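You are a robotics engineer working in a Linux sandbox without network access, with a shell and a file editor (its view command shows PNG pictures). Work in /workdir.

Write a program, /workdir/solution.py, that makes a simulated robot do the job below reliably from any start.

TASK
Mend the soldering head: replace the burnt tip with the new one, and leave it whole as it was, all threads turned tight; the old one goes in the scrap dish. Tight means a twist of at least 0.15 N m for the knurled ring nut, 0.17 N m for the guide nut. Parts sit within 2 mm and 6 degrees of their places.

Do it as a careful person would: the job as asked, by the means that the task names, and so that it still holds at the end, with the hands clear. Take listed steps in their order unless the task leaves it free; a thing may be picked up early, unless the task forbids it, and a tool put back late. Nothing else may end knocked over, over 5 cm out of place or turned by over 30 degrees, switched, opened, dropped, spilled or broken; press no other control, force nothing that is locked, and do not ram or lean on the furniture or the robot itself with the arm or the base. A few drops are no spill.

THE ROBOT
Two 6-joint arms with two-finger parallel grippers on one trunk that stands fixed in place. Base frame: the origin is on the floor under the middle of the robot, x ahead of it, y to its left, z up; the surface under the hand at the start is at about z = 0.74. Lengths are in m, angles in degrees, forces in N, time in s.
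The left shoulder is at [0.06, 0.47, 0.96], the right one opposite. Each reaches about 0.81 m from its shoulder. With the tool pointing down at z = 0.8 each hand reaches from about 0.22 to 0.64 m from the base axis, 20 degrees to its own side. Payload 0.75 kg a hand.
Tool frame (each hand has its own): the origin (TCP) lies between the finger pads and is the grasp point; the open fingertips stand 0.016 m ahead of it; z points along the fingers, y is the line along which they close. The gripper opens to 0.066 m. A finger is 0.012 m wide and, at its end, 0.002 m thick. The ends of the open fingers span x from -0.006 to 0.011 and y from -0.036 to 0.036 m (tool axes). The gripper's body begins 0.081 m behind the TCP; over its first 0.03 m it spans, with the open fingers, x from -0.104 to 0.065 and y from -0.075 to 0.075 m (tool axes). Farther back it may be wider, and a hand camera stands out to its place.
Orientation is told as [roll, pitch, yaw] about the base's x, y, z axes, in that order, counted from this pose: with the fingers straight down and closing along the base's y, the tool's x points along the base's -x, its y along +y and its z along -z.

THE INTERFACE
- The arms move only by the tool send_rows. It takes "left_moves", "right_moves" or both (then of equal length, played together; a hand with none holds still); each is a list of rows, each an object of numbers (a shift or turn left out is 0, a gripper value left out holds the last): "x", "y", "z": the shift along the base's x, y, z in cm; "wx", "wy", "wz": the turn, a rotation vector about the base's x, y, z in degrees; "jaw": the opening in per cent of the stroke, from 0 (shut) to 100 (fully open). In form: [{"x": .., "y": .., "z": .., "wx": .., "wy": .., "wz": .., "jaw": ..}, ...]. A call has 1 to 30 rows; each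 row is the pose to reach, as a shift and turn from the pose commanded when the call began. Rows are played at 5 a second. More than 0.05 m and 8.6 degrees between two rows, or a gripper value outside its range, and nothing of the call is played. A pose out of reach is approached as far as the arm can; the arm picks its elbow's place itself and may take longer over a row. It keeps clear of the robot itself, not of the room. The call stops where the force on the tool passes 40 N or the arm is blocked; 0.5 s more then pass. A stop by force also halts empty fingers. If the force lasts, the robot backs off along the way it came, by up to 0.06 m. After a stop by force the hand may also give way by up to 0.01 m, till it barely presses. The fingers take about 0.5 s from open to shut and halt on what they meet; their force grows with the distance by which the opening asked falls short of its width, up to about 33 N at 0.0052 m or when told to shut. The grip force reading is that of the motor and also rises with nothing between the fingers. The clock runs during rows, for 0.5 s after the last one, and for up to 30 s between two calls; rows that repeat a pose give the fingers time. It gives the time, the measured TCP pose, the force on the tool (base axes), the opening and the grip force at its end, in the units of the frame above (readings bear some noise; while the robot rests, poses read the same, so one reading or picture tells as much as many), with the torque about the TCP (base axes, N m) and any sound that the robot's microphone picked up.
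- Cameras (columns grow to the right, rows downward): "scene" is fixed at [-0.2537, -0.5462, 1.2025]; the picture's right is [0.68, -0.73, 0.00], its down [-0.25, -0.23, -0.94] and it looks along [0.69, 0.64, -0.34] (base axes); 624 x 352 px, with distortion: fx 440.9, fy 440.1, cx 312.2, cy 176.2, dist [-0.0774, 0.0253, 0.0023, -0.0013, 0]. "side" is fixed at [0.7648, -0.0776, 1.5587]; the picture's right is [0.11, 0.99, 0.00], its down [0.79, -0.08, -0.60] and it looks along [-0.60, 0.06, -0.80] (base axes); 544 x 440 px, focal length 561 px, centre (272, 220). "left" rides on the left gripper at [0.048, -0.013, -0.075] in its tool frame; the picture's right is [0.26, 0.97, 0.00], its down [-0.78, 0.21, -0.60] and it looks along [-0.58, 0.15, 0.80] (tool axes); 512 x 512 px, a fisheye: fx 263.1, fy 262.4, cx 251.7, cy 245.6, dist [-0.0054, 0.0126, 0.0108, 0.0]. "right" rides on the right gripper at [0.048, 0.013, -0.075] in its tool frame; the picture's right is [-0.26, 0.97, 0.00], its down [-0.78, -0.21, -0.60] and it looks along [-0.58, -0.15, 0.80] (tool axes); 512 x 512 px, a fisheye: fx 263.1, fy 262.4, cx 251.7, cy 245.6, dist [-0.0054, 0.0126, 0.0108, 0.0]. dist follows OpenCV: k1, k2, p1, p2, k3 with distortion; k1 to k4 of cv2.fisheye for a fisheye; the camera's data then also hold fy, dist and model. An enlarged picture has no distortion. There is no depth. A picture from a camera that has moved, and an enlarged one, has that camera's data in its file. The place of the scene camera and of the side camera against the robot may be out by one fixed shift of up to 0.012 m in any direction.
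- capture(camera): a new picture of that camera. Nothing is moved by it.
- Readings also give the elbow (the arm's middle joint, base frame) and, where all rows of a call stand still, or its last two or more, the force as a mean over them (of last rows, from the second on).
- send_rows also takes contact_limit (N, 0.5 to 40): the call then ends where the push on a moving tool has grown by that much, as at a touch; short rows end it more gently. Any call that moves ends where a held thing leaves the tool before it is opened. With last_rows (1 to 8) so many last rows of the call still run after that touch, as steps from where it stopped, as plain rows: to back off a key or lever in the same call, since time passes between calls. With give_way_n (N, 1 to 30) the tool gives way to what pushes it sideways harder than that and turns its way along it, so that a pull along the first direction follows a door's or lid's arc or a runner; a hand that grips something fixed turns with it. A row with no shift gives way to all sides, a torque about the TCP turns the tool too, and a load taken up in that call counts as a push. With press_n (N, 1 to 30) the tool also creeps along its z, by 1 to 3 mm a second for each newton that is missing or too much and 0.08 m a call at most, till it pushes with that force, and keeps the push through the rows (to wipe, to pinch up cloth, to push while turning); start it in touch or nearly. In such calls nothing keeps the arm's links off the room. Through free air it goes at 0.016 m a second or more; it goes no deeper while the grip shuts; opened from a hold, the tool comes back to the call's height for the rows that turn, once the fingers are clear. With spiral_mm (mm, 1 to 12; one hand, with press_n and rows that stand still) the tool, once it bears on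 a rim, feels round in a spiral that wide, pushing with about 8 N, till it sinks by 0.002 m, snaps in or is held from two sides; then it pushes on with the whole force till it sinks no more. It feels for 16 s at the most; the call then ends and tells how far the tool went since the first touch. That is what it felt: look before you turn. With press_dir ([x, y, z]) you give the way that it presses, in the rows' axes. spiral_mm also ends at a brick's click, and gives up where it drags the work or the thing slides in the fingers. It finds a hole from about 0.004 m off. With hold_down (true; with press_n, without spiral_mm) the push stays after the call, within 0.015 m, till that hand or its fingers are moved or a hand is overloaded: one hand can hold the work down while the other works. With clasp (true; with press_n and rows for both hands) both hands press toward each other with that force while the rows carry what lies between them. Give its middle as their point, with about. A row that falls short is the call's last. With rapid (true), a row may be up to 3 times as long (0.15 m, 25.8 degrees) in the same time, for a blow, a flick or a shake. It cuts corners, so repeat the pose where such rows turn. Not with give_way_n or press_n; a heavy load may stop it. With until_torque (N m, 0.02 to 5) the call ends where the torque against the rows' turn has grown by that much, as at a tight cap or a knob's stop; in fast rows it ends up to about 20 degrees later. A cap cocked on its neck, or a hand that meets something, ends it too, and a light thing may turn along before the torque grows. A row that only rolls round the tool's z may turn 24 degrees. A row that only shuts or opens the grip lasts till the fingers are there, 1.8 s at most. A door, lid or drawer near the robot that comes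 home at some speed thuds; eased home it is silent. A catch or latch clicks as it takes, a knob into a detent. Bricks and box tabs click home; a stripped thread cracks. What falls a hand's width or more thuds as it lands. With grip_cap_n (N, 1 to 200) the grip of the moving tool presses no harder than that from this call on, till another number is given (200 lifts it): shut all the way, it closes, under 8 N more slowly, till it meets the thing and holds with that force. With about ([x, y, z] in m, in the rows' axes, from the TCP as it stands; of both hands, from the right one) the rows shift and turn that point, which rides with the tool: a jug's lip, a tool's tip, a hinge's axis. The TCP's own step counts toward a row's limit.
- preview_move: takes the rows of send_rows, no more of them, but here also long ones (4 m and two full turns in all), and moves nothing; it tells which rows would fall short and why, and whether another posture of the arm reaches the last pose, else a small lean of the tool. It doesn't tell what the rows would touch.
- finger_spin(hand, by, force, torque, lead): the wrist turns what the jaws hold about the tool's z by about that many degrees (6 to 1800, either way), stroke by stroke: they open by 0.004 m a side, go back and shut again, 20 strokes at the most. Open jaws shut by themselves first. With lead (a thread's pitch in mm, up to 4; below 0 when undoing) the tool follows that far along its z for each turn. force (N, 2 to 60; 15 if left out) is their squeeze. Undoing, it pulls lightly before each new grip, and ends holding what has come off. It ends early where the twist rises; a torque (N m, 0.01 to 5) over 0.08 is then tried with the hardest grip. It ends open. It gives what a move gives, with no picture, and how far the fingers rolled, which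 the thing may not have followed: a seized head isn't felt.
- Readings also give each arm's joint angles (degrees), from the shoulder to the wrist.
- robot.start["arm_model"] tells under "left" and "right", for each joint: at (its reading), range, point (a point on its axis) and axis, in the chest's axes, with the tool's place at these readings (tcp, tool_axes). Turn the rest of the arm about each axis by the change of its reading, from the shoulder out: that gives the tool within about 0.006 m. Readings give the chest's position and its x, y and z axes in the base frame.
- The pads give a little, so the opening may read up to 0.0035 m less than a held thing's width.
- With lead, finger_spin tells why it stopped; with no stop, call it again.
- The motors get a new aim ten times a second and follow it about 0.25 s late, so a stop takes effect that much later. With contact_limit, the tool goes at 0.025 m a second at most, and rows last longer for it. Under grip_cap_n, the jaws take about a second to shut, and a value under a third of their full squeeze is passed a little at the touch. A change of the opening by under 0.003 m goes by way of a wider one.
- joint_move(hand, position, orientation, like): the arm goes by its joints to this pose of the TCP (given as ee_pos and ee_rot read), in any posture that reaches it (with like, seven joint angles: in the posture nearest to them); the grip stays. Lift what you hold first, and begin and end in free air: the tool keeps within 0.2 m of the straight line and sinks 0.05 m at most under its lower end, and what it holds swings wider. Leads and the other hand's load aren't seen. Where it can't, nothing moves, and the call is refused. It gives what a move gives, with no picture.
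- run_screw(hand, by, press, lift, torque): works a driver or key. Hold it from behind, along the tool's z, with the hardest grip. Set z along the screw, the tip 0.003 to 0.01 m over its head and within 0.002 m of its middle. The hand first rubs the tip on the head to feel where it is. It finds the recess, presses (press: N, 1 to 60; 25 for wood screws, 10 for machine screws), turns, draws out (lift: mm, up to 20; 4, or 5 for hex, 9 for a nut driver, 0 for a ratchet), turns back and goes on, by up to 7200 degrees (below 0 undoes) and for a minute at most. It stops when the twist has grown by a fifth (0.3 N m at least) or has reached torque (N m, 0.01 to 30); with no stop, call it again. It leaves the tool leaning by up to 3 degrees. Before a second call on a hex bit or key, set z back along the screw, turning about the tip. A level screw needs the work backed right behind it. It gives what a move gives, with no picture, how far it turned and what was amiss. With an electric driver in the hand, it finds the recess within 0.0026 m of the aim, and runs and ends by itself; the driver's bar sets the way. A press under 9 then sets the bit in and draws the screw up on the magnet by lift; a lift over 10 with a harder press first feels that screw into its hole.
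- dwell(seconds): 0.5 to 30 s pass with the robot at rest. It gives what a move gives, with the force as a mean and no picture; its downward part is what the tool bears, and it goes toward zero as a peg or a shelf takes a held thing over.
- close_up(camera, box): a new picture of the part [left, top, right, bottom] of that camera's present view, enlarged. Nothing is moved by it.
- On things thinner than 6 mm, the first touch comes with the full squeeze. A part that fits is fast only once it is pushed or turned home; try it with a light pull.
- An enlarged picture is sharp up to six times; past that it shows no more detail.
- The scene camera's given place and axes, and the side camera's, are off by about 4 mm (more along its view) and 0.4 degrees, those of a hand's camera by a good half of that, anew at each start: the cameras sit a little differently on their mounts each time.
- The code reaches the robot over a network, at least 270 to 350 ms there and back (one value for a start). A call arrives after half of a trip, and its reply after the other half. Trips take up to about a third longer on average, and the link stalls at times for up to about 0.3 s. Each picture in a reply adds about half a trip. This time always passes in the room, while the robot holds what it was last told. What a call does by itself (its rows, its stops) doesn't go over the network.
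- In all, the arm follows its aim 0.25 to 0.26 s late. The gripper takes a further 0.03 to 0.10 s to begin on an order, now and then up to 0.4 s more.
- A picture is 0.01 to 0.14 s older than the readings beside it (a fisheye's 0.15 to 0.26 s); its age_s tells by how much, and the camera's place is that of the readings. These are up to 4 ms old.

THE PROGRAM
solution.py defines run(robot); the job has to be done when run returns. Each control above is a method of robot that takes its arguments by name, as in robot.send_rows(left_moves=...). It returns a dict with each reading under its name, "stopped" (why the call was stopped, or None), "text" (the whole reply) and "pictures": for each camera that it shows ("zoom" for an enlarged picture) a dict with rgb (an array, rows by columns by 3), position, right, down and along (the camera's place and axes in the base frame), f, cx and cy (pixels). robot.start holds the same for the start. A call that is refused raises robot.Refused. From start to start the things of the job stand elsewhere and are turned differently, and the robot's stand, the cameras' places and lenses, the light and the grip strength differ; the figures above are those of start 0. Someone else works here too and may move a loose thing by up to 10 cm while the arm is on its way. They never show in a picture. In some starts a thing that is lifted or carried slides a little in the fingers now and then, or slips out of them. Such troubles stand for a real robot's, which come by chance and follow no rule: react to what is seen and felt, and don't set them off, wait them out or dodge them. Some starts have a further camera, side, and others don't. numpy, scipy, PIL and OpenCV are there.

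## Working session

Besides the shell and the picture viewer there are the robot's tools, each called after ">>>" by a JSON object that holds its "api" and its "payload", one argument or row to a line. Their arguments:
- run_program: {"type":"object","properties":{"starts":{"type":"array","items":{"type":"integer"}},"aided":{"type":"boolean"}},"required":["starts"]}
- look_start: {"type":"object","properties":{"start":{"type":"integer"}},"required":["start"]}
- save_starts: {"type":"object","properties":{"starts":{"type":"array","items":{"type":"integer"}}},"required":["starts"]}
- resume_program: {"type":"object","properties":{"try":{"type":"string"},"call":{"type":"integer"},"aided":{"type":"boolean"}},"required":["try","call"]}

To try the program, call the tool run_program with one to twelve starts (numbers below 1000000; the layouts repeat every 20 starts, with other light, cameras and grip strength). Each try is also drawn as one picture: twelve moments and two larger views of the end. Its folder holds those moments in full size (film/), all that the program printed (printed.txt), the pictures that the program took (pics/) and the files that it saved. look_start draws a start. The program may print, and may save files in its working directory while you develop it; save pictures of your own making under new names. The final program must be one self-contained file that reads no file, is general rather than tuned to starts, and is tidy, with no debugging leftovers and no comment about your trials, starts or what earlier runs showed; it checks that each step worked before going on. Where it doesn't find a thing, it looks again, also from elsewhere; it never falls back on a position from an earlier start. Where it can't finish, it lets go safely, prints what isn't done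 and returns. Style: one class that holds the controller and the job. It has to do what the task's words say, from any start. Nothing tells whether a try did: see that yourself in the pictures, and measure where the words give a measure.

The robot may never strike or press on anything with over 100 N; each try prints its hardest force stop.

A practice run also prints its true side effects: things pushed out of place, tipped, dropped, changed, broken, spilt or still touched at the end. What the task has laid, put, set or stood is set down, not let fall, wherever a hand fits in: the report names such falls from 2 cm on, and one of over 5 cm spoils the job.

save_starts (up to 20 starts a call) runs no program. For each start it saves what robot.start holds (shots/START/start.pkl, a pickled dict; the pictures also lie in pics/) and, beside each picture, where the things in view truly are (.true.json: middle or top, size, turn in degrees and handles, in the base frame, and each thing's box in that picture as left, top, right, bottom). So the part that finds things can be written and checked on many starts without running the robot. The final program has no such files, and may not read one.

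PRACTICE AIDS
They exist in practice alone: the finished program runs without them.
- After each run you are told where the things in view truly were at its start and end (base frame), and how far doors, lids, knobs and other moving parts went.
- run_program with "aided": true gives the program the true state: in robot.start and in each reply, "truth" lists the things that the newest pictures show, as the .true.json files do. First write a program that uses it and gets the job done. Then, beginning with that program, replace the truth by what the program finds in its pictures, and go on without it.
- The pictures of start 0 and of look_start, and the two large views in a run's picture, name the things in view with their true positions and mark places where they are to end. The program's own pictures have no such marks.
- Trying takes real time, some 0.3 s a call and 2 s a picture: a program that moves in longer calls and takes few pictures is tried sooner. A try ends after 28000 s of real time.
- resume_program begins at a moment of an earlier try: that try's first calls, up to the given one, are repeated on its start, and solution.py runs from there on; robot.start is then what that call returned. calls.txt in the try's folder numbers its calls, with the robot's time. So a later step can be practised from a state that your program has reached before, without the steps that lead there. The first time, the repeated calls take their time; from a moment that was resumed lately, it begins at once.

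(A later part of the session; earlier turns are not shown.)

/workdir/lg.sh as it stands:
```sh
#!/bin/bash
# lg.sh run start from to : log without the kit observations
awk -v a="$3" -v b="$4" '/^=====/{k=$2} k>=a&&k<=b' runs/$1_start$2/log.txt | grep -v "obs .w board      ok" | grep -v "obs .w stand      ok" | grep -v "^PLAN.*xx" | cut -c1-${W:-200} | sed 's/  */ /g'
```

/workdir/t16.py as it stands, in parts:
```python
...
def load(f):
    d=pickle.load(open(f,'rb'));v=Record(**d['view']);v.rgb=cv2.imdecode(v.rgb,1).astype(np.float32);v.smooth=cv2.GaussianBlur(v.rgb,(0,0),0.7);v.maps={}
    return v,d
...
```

```bash
cd /workdir && ./lg.sh 032 21 7 7 | head -90
```

```text
===== 7 fit the new tip
PLAN new tip ('right', 'lean 15', 'stand', array([ 0., 0., 832.]), 'tilt 0') 0.0s
 208 glide r tcp [ 19.74 -252.3 941.62] z [23.28 -6.77] hd 160.3 gap 23.9 F [ 0.2 -0.4 0. ] M [0.05 0. 0.02] q [ 45. 14. 99. -28. 60. -102.] g 0.1
 miss [ 1.4 0.43 -0.23]
 209 sweep r tcp [ 50.28 -179.39 944.19] z [10.37 10.47] hd 45.2 gap 23.9 F [0.5 0.6 0.3] M [-0.07 0.12 0. ] q [40. 25. 79. -0. 64. -5.] g 0.1
 211 glide r tcp [ 49.84 -180.35 833.74] z [10.52 10.27] hd 45.1 gap 23.9 F [1.5 0. 0.2] M [-0.06 0.07 -0.02] q [40. 33. 88. -0. 47. -5.] g 0.0
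 miss [ 0.73 0.98 -0.23]
 213 obs rz new tip ok ag 0.82 n 71 sur 0.7 [-0.25 -0.25 -0.1 0.01 -0.14 -0. ] 0.1s [ 49.97 -180.33 777.99] z [-0.07 -0.08] yaw 45.0 TRUE[213] [ 50. -180. 778.] yaw -90.0 tilt 0
 213 settle 1.5 calls 0 [-0.71 0.02 -2.67 0.22 0.08 -0.09] -> [-0.71 0.02 -2.67 0.22 0.08 -0.09]
 214 glide r tcp [ 50.97 -178.74 791.41] z [10.46 10.62] hd 45.0 gap 23.9 F [ 3.2 3. -2. ] M [-0.01 0.07 -0.01] q [40. 37. 89. 1. 41. -6.] g 0.0
 miss [-0.4 -1.04 1.09]
 216 settle 0.6 calls 2 [-0.4 -1.04 1.09 -0.05 -0.09 -0.05] -> [-0.31 -0.43 1.3 0.02 -0.01 -0.12]
 217 gap r tcp [ 50.88 -179.36 791.31] z [10.45 10.63] hd 45.1 gap 7.9 F [1.1 0.3 0. ] M [ 0.08 -0.05 -0.02] q [40. 37. 89. 1. 41. -6.] g 32.2
 218 glide r tcp [ 50.18 -179.92 800.61] z [10.35 10.46] hd 45.2 gap 7.9 F [ 1.4 0.9 -3.2] M [ 0.07 -0.15 0.02] q [40. 36. 89. 0. 43. -6.] g 33.2
 miss [0.71 0.61 2.72]
 219 glide r tcp [ 50.72 -179.52 822.9 ] z [10.37 10.59] hd 45.2 gap 7.9 F [ 3.6 3.1 -1.4] M [-0.08 0.11 -0.01] q [40. 34. 89. 0. 45. -6.] g 33.0
 miss [0.18 0.17 1.82]
 220 glide r tcp [ 51.34 -179.39 977.02] z [10.48 10.49] hd 45.3 gap 7.8 F [5.5 3.6 1.5] M [-0.08 0.09 -0.02] q [40. 23. 75. -0. 70. -5.] g 32.9
 miss [-0.64 -0.12 1.04]
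 221 sweep r tcp [ -2.8 0.33 980.4 ] z [10.04 16.66] hd 60.1 gap 7.8 F [-5. -8.2 -2.5] M [ 0.09 -0.08 0.01] q [56. 45. 37. -1. 81. -3.] g 33.0
 223 glide r tcp [ -3.59 0.9 908. ] z [ 6.97 12.58] hd 60.3 gap 7.8 F [-3.9 -5.1 -2.2] M [ 0.05 -0.09 -0.02] q [56. 51. 39. -1. 78. -3.] g 33.0
 miss [1.65 1.2 2.8 ]
 225 obs rz new tip ok ag 0.79 n 132 sur 0.6 [-0.05 0.05 -0.31 0.5 0.07 0.01] 0.1s [ -3.2 -0.36 894.43] z [0.7 0.12] yaw 60.1 TRUE[225] [ -3. 0. 894.] yaw -75.0 tilt 1
 235 settle 0.45 calls 10 [ 0.96 1.28 -3.04 0.13 -0.7 -0.07] -> [-0.27 0.27 1.43 0.01 -0.07 -0.08]
 236 glide r tcp [ -0.64 3.4 900.67] z [ 8.08 13.24] hd 60.3 gap 7.8 F [ 0.4 -0.3 4.9] M [-0.04 0.09 0.02] q [56. 51. 41. -1. 75. -3.] g 33.2
 miss [-1.41 -1.4 -6.6 ]
 STOP 237 send_rows stopped in row 3 (right hand): it sank and bears again, or is held from two sides; the commanded pose is now the measured one
 SPIRAL 237 t: 510.8 | left_ee_pos: [0.414, 0.4073, 1.054] | left_ee_rot: [0.1, 0.7, -0.1] | left_contact_force: [0.2, -1.0, -1.0] | left_mean force: [0.32, 0.07, 0.04] | left_wrist_torque: [-0.02, 0
 238 glide r tcp [ -2.65 3.01 880.52] z [ 8.06 13.02] hd 60.3 gap 7.8 F [-4.9 -5.9 -2.2] M [ 0.11 -0.03 0. ] q [56. 51. 45. -1. 72. -3.] g 32.6
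 miss [ 0.6 -0.94 -6.34]
 239 glide r tcp [ -2.65 3.01 880.32] z [ 8.06 13.02] hd 60.3 gap 7.8 F [-4.3 -8.5 -1.8] M [ 0.09 -0.01 0. ] q [56. 51. 45. -1. 72. -3.] g 33.4
 miss [ 0.6 -0.94 -7.14]
 240 glide r tcp [ -2.26 3.92 916.39] z [ 8.12 13.32] hd 60.3 gap 7.8 F [ 0.5 -0.2 -0.6] M [-0.02 0.05 0.02] q [56. 51. 39. -1. 78. -3.] g 33.0
 miss [ 0.21 -1.92 -7.32]
!!!!! TROUBLE 240 Trouble('the new tip does not go on') ['<lambda>:1514', 'fit:1396', 'carry:1343', 'put:1308']
 242 glide r tcp [ -1.74 2.41 970.93] z [10.14 15.88] hd 60.4 gap 7.8 F [ 2.2 2.3 -1.9] M [ 0.11 -0.04 0. ] q [56. 47. 36. -1. 81. -3.] g 33.3
 miss [-0.5 0.86 7.52]
 243 sweep r tcp [ -3.42 2.2 974.54] z [10.03 16.4 ] hd 60.2 gap 7.8 F [ 0.6 1.5 -0.9] M [ 0.04 0.06 -0.02] q [56. 46. 37. -1. 80. -3.] g 33.2
 245 glide r tcp [ -2.41 2.57 908.36] z [ 7.65 12.59] hd 60.2 gap 7.8 F [5.9 9. 0.8] M [-0.07 0.1 -0.03] q [56. 51. 39. -1. 78. -3.] g 32.8
 miss [ 0.44 -0.43 2.75]
 247 obs rz new tip ok ag 0.79 n 136 sur 1.6 [-0.19 0.05 0.24 -0.2 2.28 -0.03] 0.0s [ -2.1 1.04 894.71] z [1.1 2.07] yaw 60.0 TRUE[247] [ -2. 1. 894.] yaw -76.0 tilt 3
 250 settle 0.45 calls 3 [ 0.15 0.94 -3.34 2.08 -1.07 0.16] -> [-0.18 -0.04 -1.2 0.03 -0.03 -0.17]
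 251 glide r tcp [ -0.31 3.09 900.92] z [ 9.25 15.21] hd 60.4 gap 7.8 F [3.4 5.4 3.8] M [ 0.08 -0.09 -0.03] q [56. 48. 47. -1. 70. -3.] g 33.0
 miss [-1.86 -1.42 -6.97]
 STOP 252 send_rows stopped in row 3 (right hand): it sank and bears again, or is held from two sides; the commanded pose is now the measured one
 SPIRAL 252 t: 544.9 | left_ee_pos: [0.414, 0.4074, 1.0545] | left_ee_rot: [0.1, 0.7, -0.1] | left_contact_force: [-0.1, 0.2, -0.5] | left_mean force: [0.04, -0.01, -0.02] | left_wrist_torque: [0.0, 
 253 glide r tcp [ -3.48 2. 881.47] z [ 8.86 15.01] hd 60.5 gap 7.9 F [-1.3 -0.9 -1.2] M [-0.18 0.2 -0.01] q [56. 48. 50. -1. 67. -3.] g 33.0
 miss [ 1.36 -0.25 -7.4 ]
 254 glide r tcp [ -3.36 2.29 880.58] z [ 8.78 15.06] hd 60.5 gap 7.9 F [-0.6 -2.2 -1.2] M [-0.19 0.03 -0.02] q [56. 49. 50. -1. 67. -3.] g 33.6
 miss [ 1.26 -0.55 -7.51]
 255 glide r tcp [ -1.64 3.42 920.89] z [ 9.27 15.54] hd 60.5 gap 7.9 F [-2.8 -5.4 -1.8] M [ 0.08 -0.06 -0.04] q [56. 47. 45. -1. 72. -3.] g 32.6
 miss [ -0.53 -1.79 -11.96]
!!!!! TROUBLE 255 Trouble('the new tip does not go on') ['<lambda>:1514', 'fit:1396', 'carry:1343', 'put:1308']
 257 glide r tcp [ -2.68 2.16 983.45] z [10.37 17.29] hd 60.4 gap 7.9 F [-5. -6.7 -3.4] M [ 0.04 -0.05 -0.01] q [56. 45. 37. -1. 80. -3.] g 32.7
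 miss [ 0.67 0.52 -5.01]
 258 sweep r tcp [ -2.53 0.81 982.61] z [ 9.87 16.17] hd 60.6 gap 7.9 F [-5.4 -7.5 -2.7] M [ 0.08 -0.11 0. ] q [56. 47. 34. -1. 82. -3.] g 33.0
 260 glide r tcp [ -2.82 1.69 908.79] z [ 8.69 14.52] hd 60.3 gap 7.9 F [4.6 7.1 0.3] M [-0.07 0.1 0.02] q [56. 48. 45. -1. 72. -3.] g 33.4
 miss [0.7 0.17 2.2 ]
 262 obs rz new tip ok ag 0.79 n 135 sur 0.7 [ 0.14 -0.02 0.12 -0.21 0.29 -0. ] 0.0s [ -1.9 0.9 894.7] z [0.03 0.36] yaw 60.1 TRUE[262] [ -2. 1. 894.] yaw -82.0 tilt 1
 263 settle 0.45 calls 1 [-0.63 0.25 -3.3 0.36 -0.03 -0.01] -> [ 0.27 -0.22 1.23 0.08 0.09 -0.06]
 264 glide r tcp [ -2.93 2. 892.7 ] z [ 8.49 14.79] hd 60.3 gap 7.9 F [ 1.2 2. -1.3] M [ 0.13 -0.01 -0.04] q [56. 48. 48. -0. 69. -3.] g 33.0
 miss [ 0.79 -0.25 1.15]
 265 glide r tcp [ -2.61 1.94 875.9 ] z [ 8.74 14.85] hd 60.4 gap 7.9 F [-1.1 -0.5 3.5] M [ 0.06 -0.11 0. ] q [56. 49. 50. -1. 66. -3.] g 33.3
 miss [ 0.42 -0.21 -1.96]
 266 gap r tcp [ -2.77 2.03 873.43] z [ 8.72 14.98] hd 60.3 gap 23.9 F [4.9 6.7 0.3] M [-0.06 0.1 -0.01] q [56. 49. 51. -1. 66. -3.] g 0.2
 267 glide r tcp [ -3.04 1.82 910.86] z [ 8.65 15.03] hd 60.5 gap 23.9 F [-3.9 -6.2 -1.5] M [ 0.09 -0.11 0.02] q [56. 48. 46. -1. 72. -3.] g 0.0
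 miss [ 0.28 0.21 -2.43]
 269 obs rz new tip ok ag 0.81 n 122 sur 0.6 [ 0.17 0.09 0.28 0.17 -0.17 -0.01] 0.1s [ -2.42 1.05 862.4 ] z [-0.14 -0.14] yaw 0.1 TRUE[269] [ -2. 1. 862.] yaw -82.0 tilt 0
MARK 8 270 t 573.1 wall 03:53:01
```

```bash
cd /workdir && for s in 25 27 28; do echo == $s; grep -B7 -A3 -m1 "left the tool" runs/031_start$s/log.txt | cut -c1-230 | sed 's/  */ /g'; done; ./lg.sh 032 25 5 5 | head -70
```

```text
== 25
 156 settle 1.5 calls 1 [-0.35 -0.1 -5.04 -0.02 0.25 -0. ] -> [ 0.02 -0.41 -0.68 -0.03 0.14 0.02]
 157 glide l tcp [ 0.28 -3.42 873.43] z [0.05 0.19] hd -45.2 gap 25.8 F [ 3.1 -4.1 0.4] M [ 0.14 0.1 -0.04] q [47. 35. 73. 4. 70. 4.] g 0.0
 miss [-0.49 0.18 -0.41]
 157 settle 0.6 calls 0 [-0.49 0.18 -0.41 -0.19 0.05 -0.21] -> [-0.49 0.18 -0.41 -0.19 0.05 -0.21]
 158 gap l tcp [ 0.09 -3.31 873.33] z [-0.02 0.26] hd -45.2 gap 11.5 F [ 3.3 -3.2 0.7] M [0.1 0.02 0. ] q [47. 35. 73. 4. 70. 4.] g 12.6
 159 glide l tcp [ -0.63 -2.65 883.43] z [-0.28 0.42] hd -45.2 gap 11.3 F [ 1.8 -2.1 0.2] M [ 0.18 0.04 -0.03] q [47. 35. 72. 4. 72. 4.] g 9.2
 miss [ 0.77 -0.68 1.9 ]
 STOP 160 send_rows stopped in row 10 (left hand): the held thing left the tool; the commanded pose is now the measured one
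!!!!! TROUBLE 160 Trouble('the sleeve left the fingers') ['<lambda>:1337', 'shelve:1200', 'carry:1184', 'take:1124', 'glide:1448', 'glide:815', 'follow:1452', 'follow:798', 'send:1456', 'send:780', 'lose:1104']
PLAN sleeve ('left', 'lean 0') 0.0s
 162 sweep l tcp [ -0.08 -2.81 940.19] z [-0.19 0.39] hd -45.2 gap 0.0 F [ 6.3 -6.4 0.9] M [ 0.18 0.07 -0.01] q [47. 32. 66. 4. 81. 4.] g 9.6
== 27
 80 glide l tcp [ -2.36 -55.18 893.11] z [-0.52 0.46] hd -89.9 gap 17.3 F [ 1.6 -1.9 -0.5] M [-0.05 0.04 0.01] q [ 46. 29. 81. -2. 70. -44.] g 33.2
 miss [ 0.69 -0.51 3.42]
 81 glide l tcp [ -3.01 -54.47 951.72] z [-0.59 0.69] hd -90.2 gap 17.3 F [ 2.2 -2. -0.5] M [0.04 0.11 0.05] q [ 46. 26. 75. -2. 80. -44.] g 33.0
 miss [ 0.66 -0.75 0.96]
 82 sweep l tcp [ -0.44 165.98 953.52] z [ 0.33 -0.11] hd -90.1 gap 17.3 F [ 0.3 -0.4 -0.4] M [-0.07 -0.07 0.01] q [ 20. 3. 107. -2. 69. -71.] g 33.8
 83 obs lw stand ok ag 0.57 n 110 sur 0.9 [-0.87 0.43 -0.46 0.08 0.11 0.02] 0.1s
 83 obs lw board ok ag 0.74 n 394 sur 0.7 [-0.1 0.25 0.28 0.05 0. -0.03] 0.1s
 STOP 84 send_rows stopped in row 13 (left hand): the held thing left the tool; the commanded pose is now the measured one
!!!!! TROUBLE 84 Trouble('the wire guide left the fingers') ['<lambda>:1335', 'shelve:1200', 'carry:1191', 'put:1170', 'glide:1448', 'glide:815', 'follow:1452', 'follow:798', 'send:1456', 'send:780', 'lose:1104']
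PLAN wire guide ('left', 'lean 0') 0.0s
 86 glide l tcp [ 0.78 166.86 941.81] z [0.24 0.01] hd -89.8 gap 0.0 F [2.9 0. 0. ] M [-0.01 0.13 0.03] q [ 20. 4. 108. -3. 67. -70.] g 23.8
== 28
 237 settle 1.5 calls 1 [-1.83 1.32 -3.78 0.22 0.37 0.25] -> [-0.66 -0.08 -0.97 0.21 0.23 0. ]
 238 glide l tcp [-51.45 191.12 790.47] z [ 0.01 -0.11] hd -30.1 gap 25.6 F [ 1.5 -0.2 -3.1] M [ 0.03 0.02 -0.02] q [ 29. 10. 137. 2. 32. 1.] g 0.1
 miss [-1.24 0.24 -0.24]
 239 settle 0.6 calls 1 [-1.24 0.24 -0.24 0.1 0.17 -0. ] -> [ 0.17 0.1 -0.33 0.22 -0.25 -0.01]
 240 gap l tcp [-52.78 191.27 790.66] z [-0.41 -0.23] hd -30.3 gap 11.6 F [ 1.1 -0.6 0.2] M [ 0. -0.04 -0.08] q [ 29. 10. 137. 3. 32. -0.] g 9.1
 241 glide l tcp [-52.1 190.73 804.46] z [-0.03 -0.2 ] hd -30.0 gap 11.6 F [ 1.6 -0.6 -0.6] M [ 0.05 0.13 -0.03] q [ 29. 8. 137. 3. 35. 1.] g 9.0
 miss [-0.74 0.54 -1.8 ]
 STOP 242 send_rows stopped in row 4 (left hand): the held thing left the tool; the commanded pose is now the measured one
!!!!! TROUBLE 242 Trouble('the sleeve left the fingers') ['<lambda>:1340', 'fit:1214', 'carry:1184', 'take:1124', 'glide:1448', 'glide:815', 'follow:1452', 'follow:798', 'send:1456', 'send:780', 'lose:1104']
PLAN sleeve ('left', 'lean 0') 0.0s
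 244 glide l tcp [-53.38 193.21 941.89] z [-0.02 -0.16] hd -30.3 gap 0.0 F [-1.3 -0.3 -0.2] M [0.07 0. 0.01] q [ 29. -12. 126. 2. 65. 0.] g 25.8
===== 5 take off the sleeve and the ring nut
PLAN sleeve ('left', 'lean 0', 'board', array([-58. , 194. , 750.8]), 'tilt 0') 0.0s
 130 glide l tcp [ -1.39 -0.6 939.99] z [-0.14 0.06] hd -149.2 gap 34.4 F [-3. 2.6 -2.9] M [-0.09 -0.11 0.01] q [ 47. 31. 67. 4. 80. -100.] g 0.1
 miss [-0.68 0.01 1.52]
 131 sweep l tcp [ -0.58 -2.62 940.31] z [-0.17 0.28] hd -44.2 gap 34.4 F [-2.6 2. -3.5] M [-0.11 -0.15 0.04] q [47. 32. 66. 4. 81. 5.] g 0.1
 133 glide l tcp [ -0.51 -3.79 896.3 ] z [ 0. -0.14] hd -44.2 gap 26.5 F [ 1.9 -1. 0.6] M [ 0.12 0.07 -0.02] q [47. 34. 71. 4. 73. 5.] g 0.0
 miss [ 0.61 0.64 -1.3 ]
 135 obs lz sleeve ok ag 0.72 n 185 sur 1.9 [ 0.12 0.31 0.59 -0.19 0.13 -0.01] 0.1s [ -1.79 -1.08 852.03] z [0. 0.] yaw -44.3 TRUE[135] [ -2. -1. 852.] yaw -90.0 tilt 0
 135 settle 1.5 calls 0 [ 0.84 0.43 -3.85 0.05 0.05 -0.08] -> [ 0.84 0.43 -3.85 0.05 0.05 -0.08]
 136 glide l tcp [ 0.91 -3.32 873.15] z [-0.07 0.08] hd -44.2 gap 26.5 F [ 0.9 0.1 -0.3] M [ 0.01 -0.03 -0.01] q [47. 35. 73. 4. 70. 5.] g 0.0
 miss [-0.55 0.13 -0.13]
 136 settle 0.6 calls 0 [-0.55 0.13 -0.13 -0.07 -0.07 -0.04] -> [-0.55 0.13 -0.13 -0.07 -0.07 -0.04]
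 137 gap l tcp [ 0.92 -3.32 873.25] z [-0.06 0.08] hd -44.2 gap 11.5 F [-0.2 0.1 0.3] M [-0.02 -0.01 -0.02] q [47. 35. 73. 4. 70. 5.] g 11.4
 138 glide l tcp [ 0.27 -2.85 881.66] z [-0.4 0.3] hd -44.1 gap 11.5 F [ 3.9 -4.2 -1.4] M [ 0.13 0.01 -0.05] q [47. 35. 72. 4. 72. 5.] g 11.4
 miss [ 0.71 -0.51 3.6 ]
 139 glide l tcp [ 0.26 -2.94 945.85] z [-0.3 0.28] hd -44.2 gap 11.5 F [ 2.1 -1.9 -0.6] M [0.18 0.12 0.02] q [47. 32. 65. 4. 82. 5.] g 11.6
 miss [ 0.7 -0.41 2.4 ]
 140 glide l tcp [ -0. -2.92 973.33] z [-0.35 0.23] hd -44.0 gap 11.5 F [ 1.2 -0.7 -1.6] M [-0.13 -0.09 0.01] q [47. 31. 60. 4. 87. 5.] g 10.9
 miss [ 0.27 -0.01 0.32]
 141 sweep l tcp [-54.19 193.72 976.11] z [ 0.48 -0.24] hd -29.9 gap 11.5 F [ 0.7 0.2 -1.2] M [-0.11 -0.05 0.05] q [ 32. -3. 109. 4. 71. 4.] g 11.6
 142 obs lw stand NO ag 0.43 n 149 sur 0.5 [ 0.32 0.24 0.23 0.02 -0.01 0.02] 0.1s
 143 glide l tcp [-54.67 193.16 809.75] z [-0.14 -0.08] hd -29.9 gap 11.5 F [-2. 2.2 -1.3] M [-0.12 -0.11 0.03] q [ 32. 15. 123. 4. 40. 4.] g 11.0
 miss [-0.15 -0.64 -0.72]
 144 obs lw stand NO ag 0.27 n 29 sur 0.7 [-0.73 0.14 -0.38 0.06 0.04 -0.09] 0.1s
 145 obs lz sleeve ok ag 0.54 n 257 sur 0.9 [-0.22 0.15 0.48 -0.37 -0.13 -0.06] 0.1s [-57.22 194.86 789.08] z [0.02 0.46] yaw -29.9 TRUE[145] [-57. 195. 788.] yaw -75.0 tilt 0
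 147 settle 2.0 calls 2 [-0.77 -0.72 -7.28 0.46 -0.02 -0.1 ] -> [-0.5 0.16 -0.11 0.13 0.06 0.02]
 148 glide l tcp [-54.24 191.35 791.38] z [0.2 0.13] hd -30.0 gap 11.5 F [0.6 0. 3.3] M [0. 0.03 0.01] q [ 32. 18. 123. 4. 37. 4.] g 11.4
 miss [-0.59 0.86 -3.21]
 149 glide l tcp [-53.61 190.99 790.94] z [ 0.31 -0.06] hd -30.0 gap 11.5 F [ 0.5 -0.4 3. ] M [ 0.13 0.06 -0.07] q [ 32. 18. 123. 4. 37. 4.] g 10.8
 miss [-1.24 1.25 -3.77]
 150 gap l tcp [-52.9 190.74 790.94] z [ 0.55 -0.07] hd -29.8 gap 25.4 F [ 3. -1.3 -0.4] M [0.05 0.18 0.06] q [ 32. 18. 123. 4. 36. 5.] g 0.0
 151 glide l tcp [-52.34 189.46 829.09] z [ 0.86 -0.39] hd -29.9 gap 25.4 F [ 0.1 -0.7 0.4] M [ 0.11 0.14 -0.03] q [ 32. 12. 122. 4. 43. 4.] g 0.1
 miss [-0.62 1.33 -3.14]
 152 obs lw stand NO ag 0.28 n 23 sur 0.2 [-0.09 0.02 -0.04 0.01 0.01 -0. ] 0.0s
 153 obs lz sleeve ok ag 0.55 n 234 sur 2.8 [-1.87 0.33 2.29 -0.09 -0.04 0. ] 0.1s [-57.57 193.61 769.53] z [-0.02 0.09] yaw -30.1 TRUE[153] [-58. 194. 771.] yaw -74.0 tilt 0
 154 obs lz ring nut ok ag 0.73 n 386 sur 1.9 [-0.31 -0.32 -0.55 -0.89 -0.05 -0.01] 0.1s [-57.98 193.48 759.2 ] z [0.35 0.71] yaw -30.1 TRUE[154] [-58. 193. 759.] yaw 125.0 tilt 0
 155 obs lw stand NO ag 0.27 n 24 sur 0.1 [-0. -0.02 0.02 -0. 0. 0. ] 0.0s
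 156 obs lz burnt tip ok ag 0.78 n 26 sur 1.2 [-0.39 0.02 -0.7 0.2 -0.58 0. ] 0.1s [-57.87 193.8 780.84] z [-0.27 0.35] yaw -30.1 TRUE[156] [-58. 194. 781.] yaw -74.0 tilt 0
!!!!! TROUBLE 156 Trouble('the burnt tip came along in the sleeve') ['bare_tip:1366']
PLAN sleeve ('left', 'lean 0', 'board', array([ 60., 215., 748.]), 'tilt 0') 0.0s
 157 glide l tcp [-52.87 188.54 942.76] z [ 1.11 -0.6 ] hd -29.8 gap 25.4 F [-1.8 1.1 -1.6] M [-0.04 -0.1 -0.02] q [ 33. -0. 113. 4. 64. 5.] g 0.1
 miss [ 0.41 0.69 -1.21]
 158 sweep l tcp [-55.6 192.58 940.88] z [-0.43 -0.12] hd -30.2 gap 25.4 F [-0.2 -0.6 -1.1] M [-0.1 -0.08 0.02] q [ 32. -0. 113. 5. 66. 3.] g 0.0
 160 glide l tcp [-53.98 192.23 813.48] z [-0.21 -0.4 ] hd -30.1 gap 25.4 F [ 2.7 -1.5 -1.9] M [ 0.11 0.09 -0.03] q [ 32. 15. 123. 5. 41. 3.] g 0.1
 miss [-1.03 -0.01 -0.99]
 161 obs lw stand NO ag 0.00 n 0 sur 0.0 [-0. 0. 0. 0. 0. 0.] 0.0s
 162 obs lz sleeve ok ag 0.77 n 180 sur 2.3 [-0.56 -0.1 1.7 0.1 0.05 0. ] 0.1s [-57.84 193.67 769.93] z [0.26 0.23] yaw -30.1 TRUE[162] [-58. 194. 771.] yaw -74.0 tilt 0
 162 settle 1.5 calls 0 [-1.38 0.05 -3.37 0.15 0.18 0.05] -> [-1.38 0.05 -3.37 0.15 0.18 0.05]
 163 glide l tcp [-55.91 192.36 791. ] z [-0.33 -0.33] hd -30.0 gap 25.4 F [-0.2 -0.1 -0.5] M [-0.03 -0.01 0.03] q [ 32. 18. 124. 5. 37. 3.] g 0.1
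 miss [ 0.77 -0.09 -0.07]
 164 settle 0.6 calls 1 [ 0.77 -0.09 -0.07 0.09 -0.06 -0.13] -> [-0.14 0.56 -0.25 0.19 0.11 -0.13]
 165 gap l tcp [-53.62 191.51 791.28] z [ 0.3 -0.44] hd -30.0 gap 11.3 F [ 3.2 -1.1 -0.3] M [ 0.1 0.13 -0.03] q [ 32. 18. 124. 4. 37. 4.] g 12.9
 166 glide l tcp [-53.54 191.3 802.67] z [ 0.39 -0.48] hd -30.2 gap 11.3 F [ 0.7 -0.7 -2.4] M [-0.11 -0.08 0.07] q [ 32. 16. 123. 4. 39. 3.] g 12.8
 miss [-0.09 0.22 0.61]
 167 glide l tcp [-53.48 192.1 866.08] z [ 0.36 -0.23] hd -30.0 gap 11.3 F [ 0.8 -0.8 -2.4] M [-0.11 -0.15 0.02] q [ 32. 7. 120. 4. 51. 4.] g 12.8
 miss [-0.15 -0.62 0.2 ]
 168 glide l tcp [-54.9 193.05 974.37] z [ 0.23 -0.43] hd -30.3 gap 11.3 F [ 0.1 -0.4 -0.2] M [-0.01 0.1 -0.01] q [ 32. -3. 109. 4. 71. 3.] g 13.0
 miss [ 1.45 -0.91 -0.61]
 169 sweep l tcp [ 64.15 213.76 973.47] z [ 0.36 -0.13] hd -29.8 gap 11.3 F [ 3.6 -1.5 0.6] M [0.04 0.17 0.01] q [21. 15. 86. 4. 77. -7.] g 13.1
 171 glide l tcp [ 62.65 212.95 805.1 ] z [ 0.3 -0.09] hd -29.8 gap 11.3 F [-0.8 0.3 -0.9] M [-0.08 -0.07 0.01] q [ 21. 29. 100. 4. 49. -7.] g 13.4
 miss [ 1.54 -0.2 1.29]
 173 obs lz sleeve ok ag 0.72 n 262 sur 1.4 [ 0.33 -0.02 1.37 -0.3 -0.24 -0.02] 0.1s [ 59.48 215. 785.73] z [-0.02 0.19] yaw -29.9 TRUE[173] [ 60. 215. 785.] yaw -73.0 tilt 0
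 174 settle 2.0 calls 1 [ 0.51 0.06 -6.73 0.19 0.02 -0.08] -> [ 0.36 1.19 -0.08 0.01 0.07 0.46]
 175 glide l tcp [ 63.26 212.59 786.22] z [0.36 0.16] hd -29.8 gap 11.3 F [-4.2 2.3 3.6] M [ 0. -0.02 -0.01] q [ 21. 31. 101. 4. 47. -6.] g 13.3
 miss [ 0.62 0.24 -1.59]
 176 gap l tcp [ 63.45 212.46 786.31] z [0.44 0.11] hd -29.8 gap 26.5 F [-2.9 0.3 1.9] M [0.04 0.05 0.02] q [ 21. 31. 101. 4. 47. -6.] g 0.1
 177 glide l tcp [ 63.25 212.55 817.6 ] z [0.2 0.14] hd -29.8 gap 26.5 F [ 3.6 -1.5 -1.6] M [ 0.04 0.02 -0.04] q [ 21. 27. 100. 4. 52. -6.] g 0.1
 miss [ 0.25 -0.09 3.71]
 179 obs lz sleeve ok ag 0.68 n 236 sur 0.8 [ 0.11 0.38 0.29 -0.31 0.23 -0. ] 0.1s [ 59.65 215.01 766.11] z [0.26 0.12] yaw -30.0 TRUE[179] [ 60. 215. 766.] yaw -73.0 tilt 0
 180 obs lz ring nut ok ag 0.73 n 397 sur 1.5 [ 0.22 -0.31 -0.49 0.31 -0.51 0.01] 0.1s [ 59.59 214.69 755.86] z [-0.22 0.11] yaw -29.9 TRUE[180] [ 59. 214. 756.] yaw 125.0 tilt 0
```

```bash
cd /workdir && cat > t18.py <<'E'
import pickle,glob,sys,numpy as np
for name in sys.argv[2:]:
    last=None
    for f in sorted(glob.glob(sys.argv[1]+'/v0*.pkl')):
        d=pickle.load(open(f,'rb'));t=d['truth'].get(name)
        if t and (last is None or np.linalg.norm(np.array(t['centre'])-last)>0.004):
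            last=np.array(t['centre']);print(f[-8:],name,t['n'],last,t['tilt'])
E
python t18.py runs/032_start45 "guide nut"; sed -n 365,382p runs/032_start45/calls.txt | cut -c1-200
```

```text
0001.pkl guide nut 2 [0.4   0.02  0.865] 0
0026.pkl guide nut 29 [0.397 0.019 0.868] 0
0054.pkl guide nut 62 [0.342 0.233 0.95 ] 1
0062.pkl guide nut 64 [0.344 0.234 0.772] 1
0065.pkl guide nut 71 [0.341 0.234 0.758] 0
0376.pkl guide nut 378 [0.421 0.224 0.758] 0
0395.pkl guide nut 404 [0.395 0.021 0.94 ] 0
0404.pkl guide nut 406 [0.397 0.022 0.883] 0
0407.pkl guide nut 414 [0.396 0.02  0.871] 0
0436.pkl guide nut 448 [0.394 0.019 0.867] 0
365 761.0 s send_rows
366 763.4 s send_rows
367 765.1 s send_rows
368 766.8 s send_rows
369 768.2 s send_rows
370 770.7 s send_rows
371 771.1 s capture
372 771.7 s close_up
373 773.5 s dwell
374 775.4 s send_rows
375 778.7 s send_rows
376 779.1 s capture
377 782.7 s send_rows
378 783.0 s capture
379 783.7 s close_up
380 787.3 s send_rows
381 789.0 s send_rows
382 790.4 s send_rows
```

```bash
cd /workdir && cat src/geom.py; cat t16.py; cat mont.py
```

```text
import math
from types import SimpleNamespace as Record

import cv2
import numpy as np
from scipy.linalg import block_diag
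from scipy.spatial.transform import Rotation

# Lengths are in mm, angles in degrees unless named otherwise; a pose is a 4 x 4 matrix.
EX, EY, EZ = np.eye(3)


# ---------------------------------------------------------------- poses

def unit(v):
    return v / np.maximum(np.linalg.norm(v, axis=-1, keepdims=True), 1e-12)


def pose(place=(0, 0, 0), turn=(0, 0, 0)):
    """Pose from a position and a rotation vector (or matrix)."""
    m = np.eye(4)
    turn = np.array(turn, float)
    m[:3, :3] = turn if turn.ndim == 2 else cv2.Rodrigues(np.radians(turn))[0]
    m[:3, 3] = place
    return m


def inverse(m):
    return pose(-m[:3, :3].T @ m[:3, 3], m[:3, :3].T)


def apply(m, points):
    return np.asarray(points, float) @ m[:3, :3].T + m[:3, 3]


def turn_of(m):
    return Rotation.from_matrix(m[:3, :3]).as_rotvec(degrees=True)


def about(point, turn, shift=(0, 0, 0)):
    """Turn about a point, then shift."""
    m = pose(turn=turn)
    m[:3, 3] = np.add(point, shift) - m[:3, :3] @ np.asarray(point, float)
    return m


def difference(a, b):
    """Shift and turn that lead from pose a to pose b."""
    return np.r_[b[:3, 3] - a[:3, 3], turn_of(b @ inverse(a))]


def offset(a, b, pivot):
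    """Shift of the pivot and turn that lead from pose a to pose b, in a's own axes."""
    step = inverse(a) @ b
    return np.r_[apply(step, pivot) - pivot, turn_of(step)]


def adjoint(m):
    """Turns a small shift and turn, told in the axes of a pose, into those of its parent."""
    axes = m[:3, :3]
    return np.block([[axes, np.radians(np.cross(m[:3, 3], axes.T).T)], [np.zeros((3, 3)), axes]])


def stepped(place, steps, pivot):
    """Copies of a pose, each shifted and turned about the pivot by one of the steps (own axes)."""
    moves = np.tile(np.eye(4), (len(steps), 1, 1))
    moves[:, :3, :3] = Rotation.from_rotvec(steps[:, 3:], degrees=True).as_matrix()
    moves[:, :3, 3] = pivot + steps[:, :3] - moves[:, :3, :3] @ pivot
    return place @ moves


def spun(place, angles=range(0, 360, 15)):
    """Copies of a pose, turned about its own z axis."""
    return [place @ pose(turn=angle * EZ) for angle in angles]


def raised(place, lift):
    return pose(lift * EZ) @ place


def between(a, b, share):
    way = difference(a, b) * share
    return about(a[:3, 3], way[3:], way[:3]) @ a


def eased(count):
    """Shares of a way, in about that many steps, that set off and end softly."""
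    count = max(math.ceil(count), 1)
    return 0.5 - 0.5 * np.cos(np.pi * np.arange(1, count + 1) / count)


def swing(a, b):
    """Shortest turn that takes direction a to direction b."""
    axis = np.cross(unit(a), unit(b))
    return unit(axis) * math.degrees(math.atan2(np.linalg.norm(axis), unit(a) @ unit(b)))


def lean_of(m):
    """Angle between the z axis of a pose and straight down."""
    return 180 - tilt_of(m)


def tilt_of(m):
    """Angle between the z axis of a pose and straight up."""
    return math.degrees(math.acos(max(-1.0, min(m[2, 2], 1.0))))


def bearing(v):
    return math.degrees(math.atan2(v[1], v[0]))


def heading_of(m):
    return bearing(m[:3, 0])


def wrap(angle):
    return (angle + 180.0) % 360.0 - 180.0


# ---------------------------------------------------------------- solids and their outlines

def box(x, y, z, bevel=0.0, top=None, creases=True):
    """Block with the given spans; `top` gives other x and y spans for its upper face."""
    spans = np.array([(x, y), top or (x, y)], float) + [bevel, -bevel]
    heights = (z[0] + bevel, z[1] - bevel)
    corners = np.array([[[(spans[k, 0, i], spans[k, 1, j], heights[k]) for k in (0, 1)]
                         for j in (0, 1)] for i in (0, 1)])
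    faces = np.array([np.take(corners, side, axis).reshape(4, 3) for axis in range(3) for side in (0, 1)])
    normals = unit(np.cross(faces[:, 3] - faces[:, 0], faces[:, 2] - faces[:, 1]))
    normals *= np.sign(((faces[:, 0] - corners.mean((0, 1, 2))) * normals).sum(1))[:, None]
    edges, sides = [], []
    for axis in range(3):
        first, second = (k for k in range(3) if k != axis)
        for a in (0, 1):
            for b in (0, 1):
                edges.append(np.moveaxis(corners, axis, 2)[a, b])
                sides.append((2 * first + a, 2 * second + b))
    return Record(kind="box", frame=np.eye(4), normals=normals, levels=(faces[:, 0] * normals).sum(1),
                  edges=np.array(edges), sides=np.array(sides), bevel=bevel,
                  creases=creases and not bevel)


def lathe(profile, rims=(), at=(0, 0, 0), axis=EZ):
    """Turned solid: profile and rims are (radius, height) pairs; rims are its visible circles."""
    return Record(kind="lathe", frame=pose(at, swing(EZ, np.array(axis, float))),
                  profile=np.array(profile, float).reshape(-1, 2), rims=rims)


def rod(a, b, radius):
    span = np.subtract(b, a)
    return lathe([(radius, 0), (radius, np.linalg.norm(span))], at=a, axis=span)


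def box_lines(solid, eye):
    """Edges of a block that face the eye; of a rounded one only its contour."""
    facing = (solid.normals @ eye > solid.levels)[solid.sides].sum(1)
    shown = (facing == 1) | ((facing == 2) & solid.creases)
    edges = solid.edges[shown]
    out = unit(np.cross(edges[:, 1] - edges[:, 0], eye - edges[:, 0]))
    out *= np.sign((out * solid.normals[solid.sides[shown]].sum(1)).sum(1))[:, None]
    return list(edges + solid.bevel * out[:, None])


def lathe_lines(solid, eye):
    """Contour lines and rim circles of a turned solid."""
    lines = []
    reach, facing = math.hypot(eye[0], eye[1]), math.atan2(eye[1], eye[0])
    for (r0, z0), (r1, z1) in zip(solid.profile, solid.profile[1:]):
        if z1 - z0 < 0.7:
            continue
        cosine = (r0 + (r1 - r0) * (eye[2] - z0) / (z1 - z0)) / max(reach, 1e-6)
        if abs(cosine) < 1:
            for side in (-1, 1):
                angle = facing + side * math.acos(cosine)
                c, s = math.cos(angle), math.sin(angle)
                lines.append([[r0 * c, r0 * s, z0], [r1 * c, r1 * s, z1]])
    for radius, z in solid.rims:
        angle = np.linspace(0, 2 * np.pi, 49 if radius > 4 else 25)
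        radius = radius * 3 / (2 + math.cos(angle[1] / 2))
        ring = np.c_[radius * np.cos(angle), radius * np.sin(angle), np.full(len(angle), z)]
        lines.extend(np.stack([ring[:-1], ring[1:]], axis=1))
    return lines


def lines_of(solids, eye):
    """Line pieces (n x 2 x 3) that the solids show to the eye, and the solid of each."""
    lines, owner = [], []
    for index, solid in enumerate(solids):
        seen_from = apply(inverse(solid.frame), eye)
        own = (box_lines if solid.kind == "box" else lathe_lines)(solid, seen_from)
        if own:
            lines.append(apply(solid.frame, own))
            owner += [index] * len(own)
    return np.concatenate(lines), np.array(owner)


def hidden(points, eye, solids, inset=0.12):
    """Which points have a solid between themselves and the eye."""
    blocked = np.zeros(len(points), bool)
    for solid in solids:
        back = inverse(solid.frame)
        start = apply(back, points)
        ray = apply(back, eye) - start
        ray[np.abs(ray) < 1e-9] = 1e-9
        if solid.kind == "box":
            rate = ray @ solid.normals.T + 1e-9
            t = (solid.levels + 0.55 * solid.bevel - inset - start @ solid.normals.T) / rate
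            blocked |= np.where(rate < 0, t, 0).max(1).clip(0) < np.where(rate > 0, t, 1).min(1)
            continue
        for (r0, z0), (r1, z1) in zip(solid.profile, solid.profile[1:]):
            if z1 - z0 <= 2 * inset:
                continue
            t0, t1 = (z0 + inset - start[:, 2]) / ray[:, 2], (z1 - inset - start[:, 2]) / ray[:, 2]
            enter, leave = np.maximum(np.minimum(t0, t1), 0), np.minimum(np.maximum(t0, t1), 1)
            slope = (r1 - r0) / (z1 - z0)
            radius, growth = r0 - inset + slope * (start[:, 2] - z0), slope * ray[:, 2]
            a = (ray[:, :2] ** 2).sum(1) - growth ** 2
            b = (ray[:, :2] * start[:, :2]).sum(1) - radius * growth
            c = (start[:, :2] ** 2).sum(1) - radius ** 2
            nearest = np.clip(-b / np.where(np.abs(a) < 1e-9, 1e-9, a), enter, leave)
            for t in (enter, nearest, leave):
                blocked |= (enter < leave) & (a * t * t + 2 * b * t + c < 0)
    return blocked


def clearance(points, solids):
    """Lower bound of the distance of each point from the solids."""
    least = np.full(len(points), np.inf)
    for solid in solids:
        own = apply(inverse(solid.frame), points)
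        if solid.kind == "box":
            least = np.minimum(least, (own @ solid.normals.T - solid.levels).max(1) - solid.bevel)
            continue
        radius, z = np.hypot(own[:, 0], own[:, 1]), own[:, 2]
        for (r0, z0), (r1, z1) in zip(solid.profile, solid.profile[1:]):
            least = np.minimum(least, np.maximum(radius - max(r0, r1), np.maximum(z0 - z, z - z1)))
    return least


def lattice(xs, ys, zs=(0,)):
    return np.stack(np.meshgrid(xs, ys, zs), -1).reshape(-1, 3).astype(float)
import pickle,glob,sys,time,re
from core import *
np.set_printoptions(linewidth=200,suppress=True,precision=2)
M={'board':BOARD,'stand':STAND,'guide nut':GUIDE_NUT,'wire guide':GUIDE,'ring nut':RING_NUT,'sleeve':SLEEVE,'burnt tip':TIP,'new tip':TIP,'scrap dish':DISH}
H={'guide nut':14,'wire guide':34,'ring nut':16,'sleeve':36,'burnt tip':60,'new tip':60}
def load(f):
    d=pickle.load(open(f,'rb'));v=Record(**d['view']);v.rgb=cv2.imdecode(v.rgb,1).astype(np.float32);v.smooth=cv2.GaussianBlur(v.rgb,(0,0),0.7);v.maps={}
    return v,d
if __name__=='__main__':
  for s in (0,6,22,30):
    for f in sorted(glob.glob(f'runs/031_start{s}/v0*.pkl')):
        v,d=load(f)
        if not v.model:continue
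        b=inverse(d['poses']['board']);cam=b[:3,3]
        if cam[2]>995: print(f,cam,(b@d['poses'][d['arm']])[:3,3])
import sys,cv2,numpy as np
def mont(files,out,cols=2,scale=1.0,label=True):
    ims=[cv2.imread(f) if isinstance(f,str) else f for f in files]
    ims=[cv2.resize(i,None,fx=scale,fy=scale,interpolation=cv2.INTER_CUBIC if scale>1 else cv2.INTER_AREA) for i in ims]
    h=max(i.shape[0] for i in ims); w=max(i.shape[1] for i in ims)
    rows=(len(ims)+cols-1)//cols
    M=np.zeros((rows*h,cols*w,3),np.uint8)
    for k,i in enumerate(ims):
        i=i.copy()
        if label and isinstance(files[k],str): cv2.putText(i,files[k].split('/')[-1][:-4],(3,14),0,0.5,(0,255,0),1)
        M[k//cols*h:k//cols*h+i.shape[0],k%cols*w:k%cols*w+i.shape[1]]=i
    cv2.imwrite(out,M)
if __name__=='__main__':
    mont(sys.argv[4:],sys.argv[1],int(sys.argv[2]),float(sys.argv[3]))
```

```bash
cd /workdir && for s in 21 25 27 28 45 46 47 49 53 54; do grep "obs .w scrap" runs/032_start$s/log.txt | sed -n 3p | awk -v s=$s '{printf "runs/032_start%s/d%04d_%s.jpg\n",s,$1,$3}'; done > /tmp/l; python mont.py v/a.png 4 0.95 $(head -8 /tmp/l)
```

```text
(no output)
```

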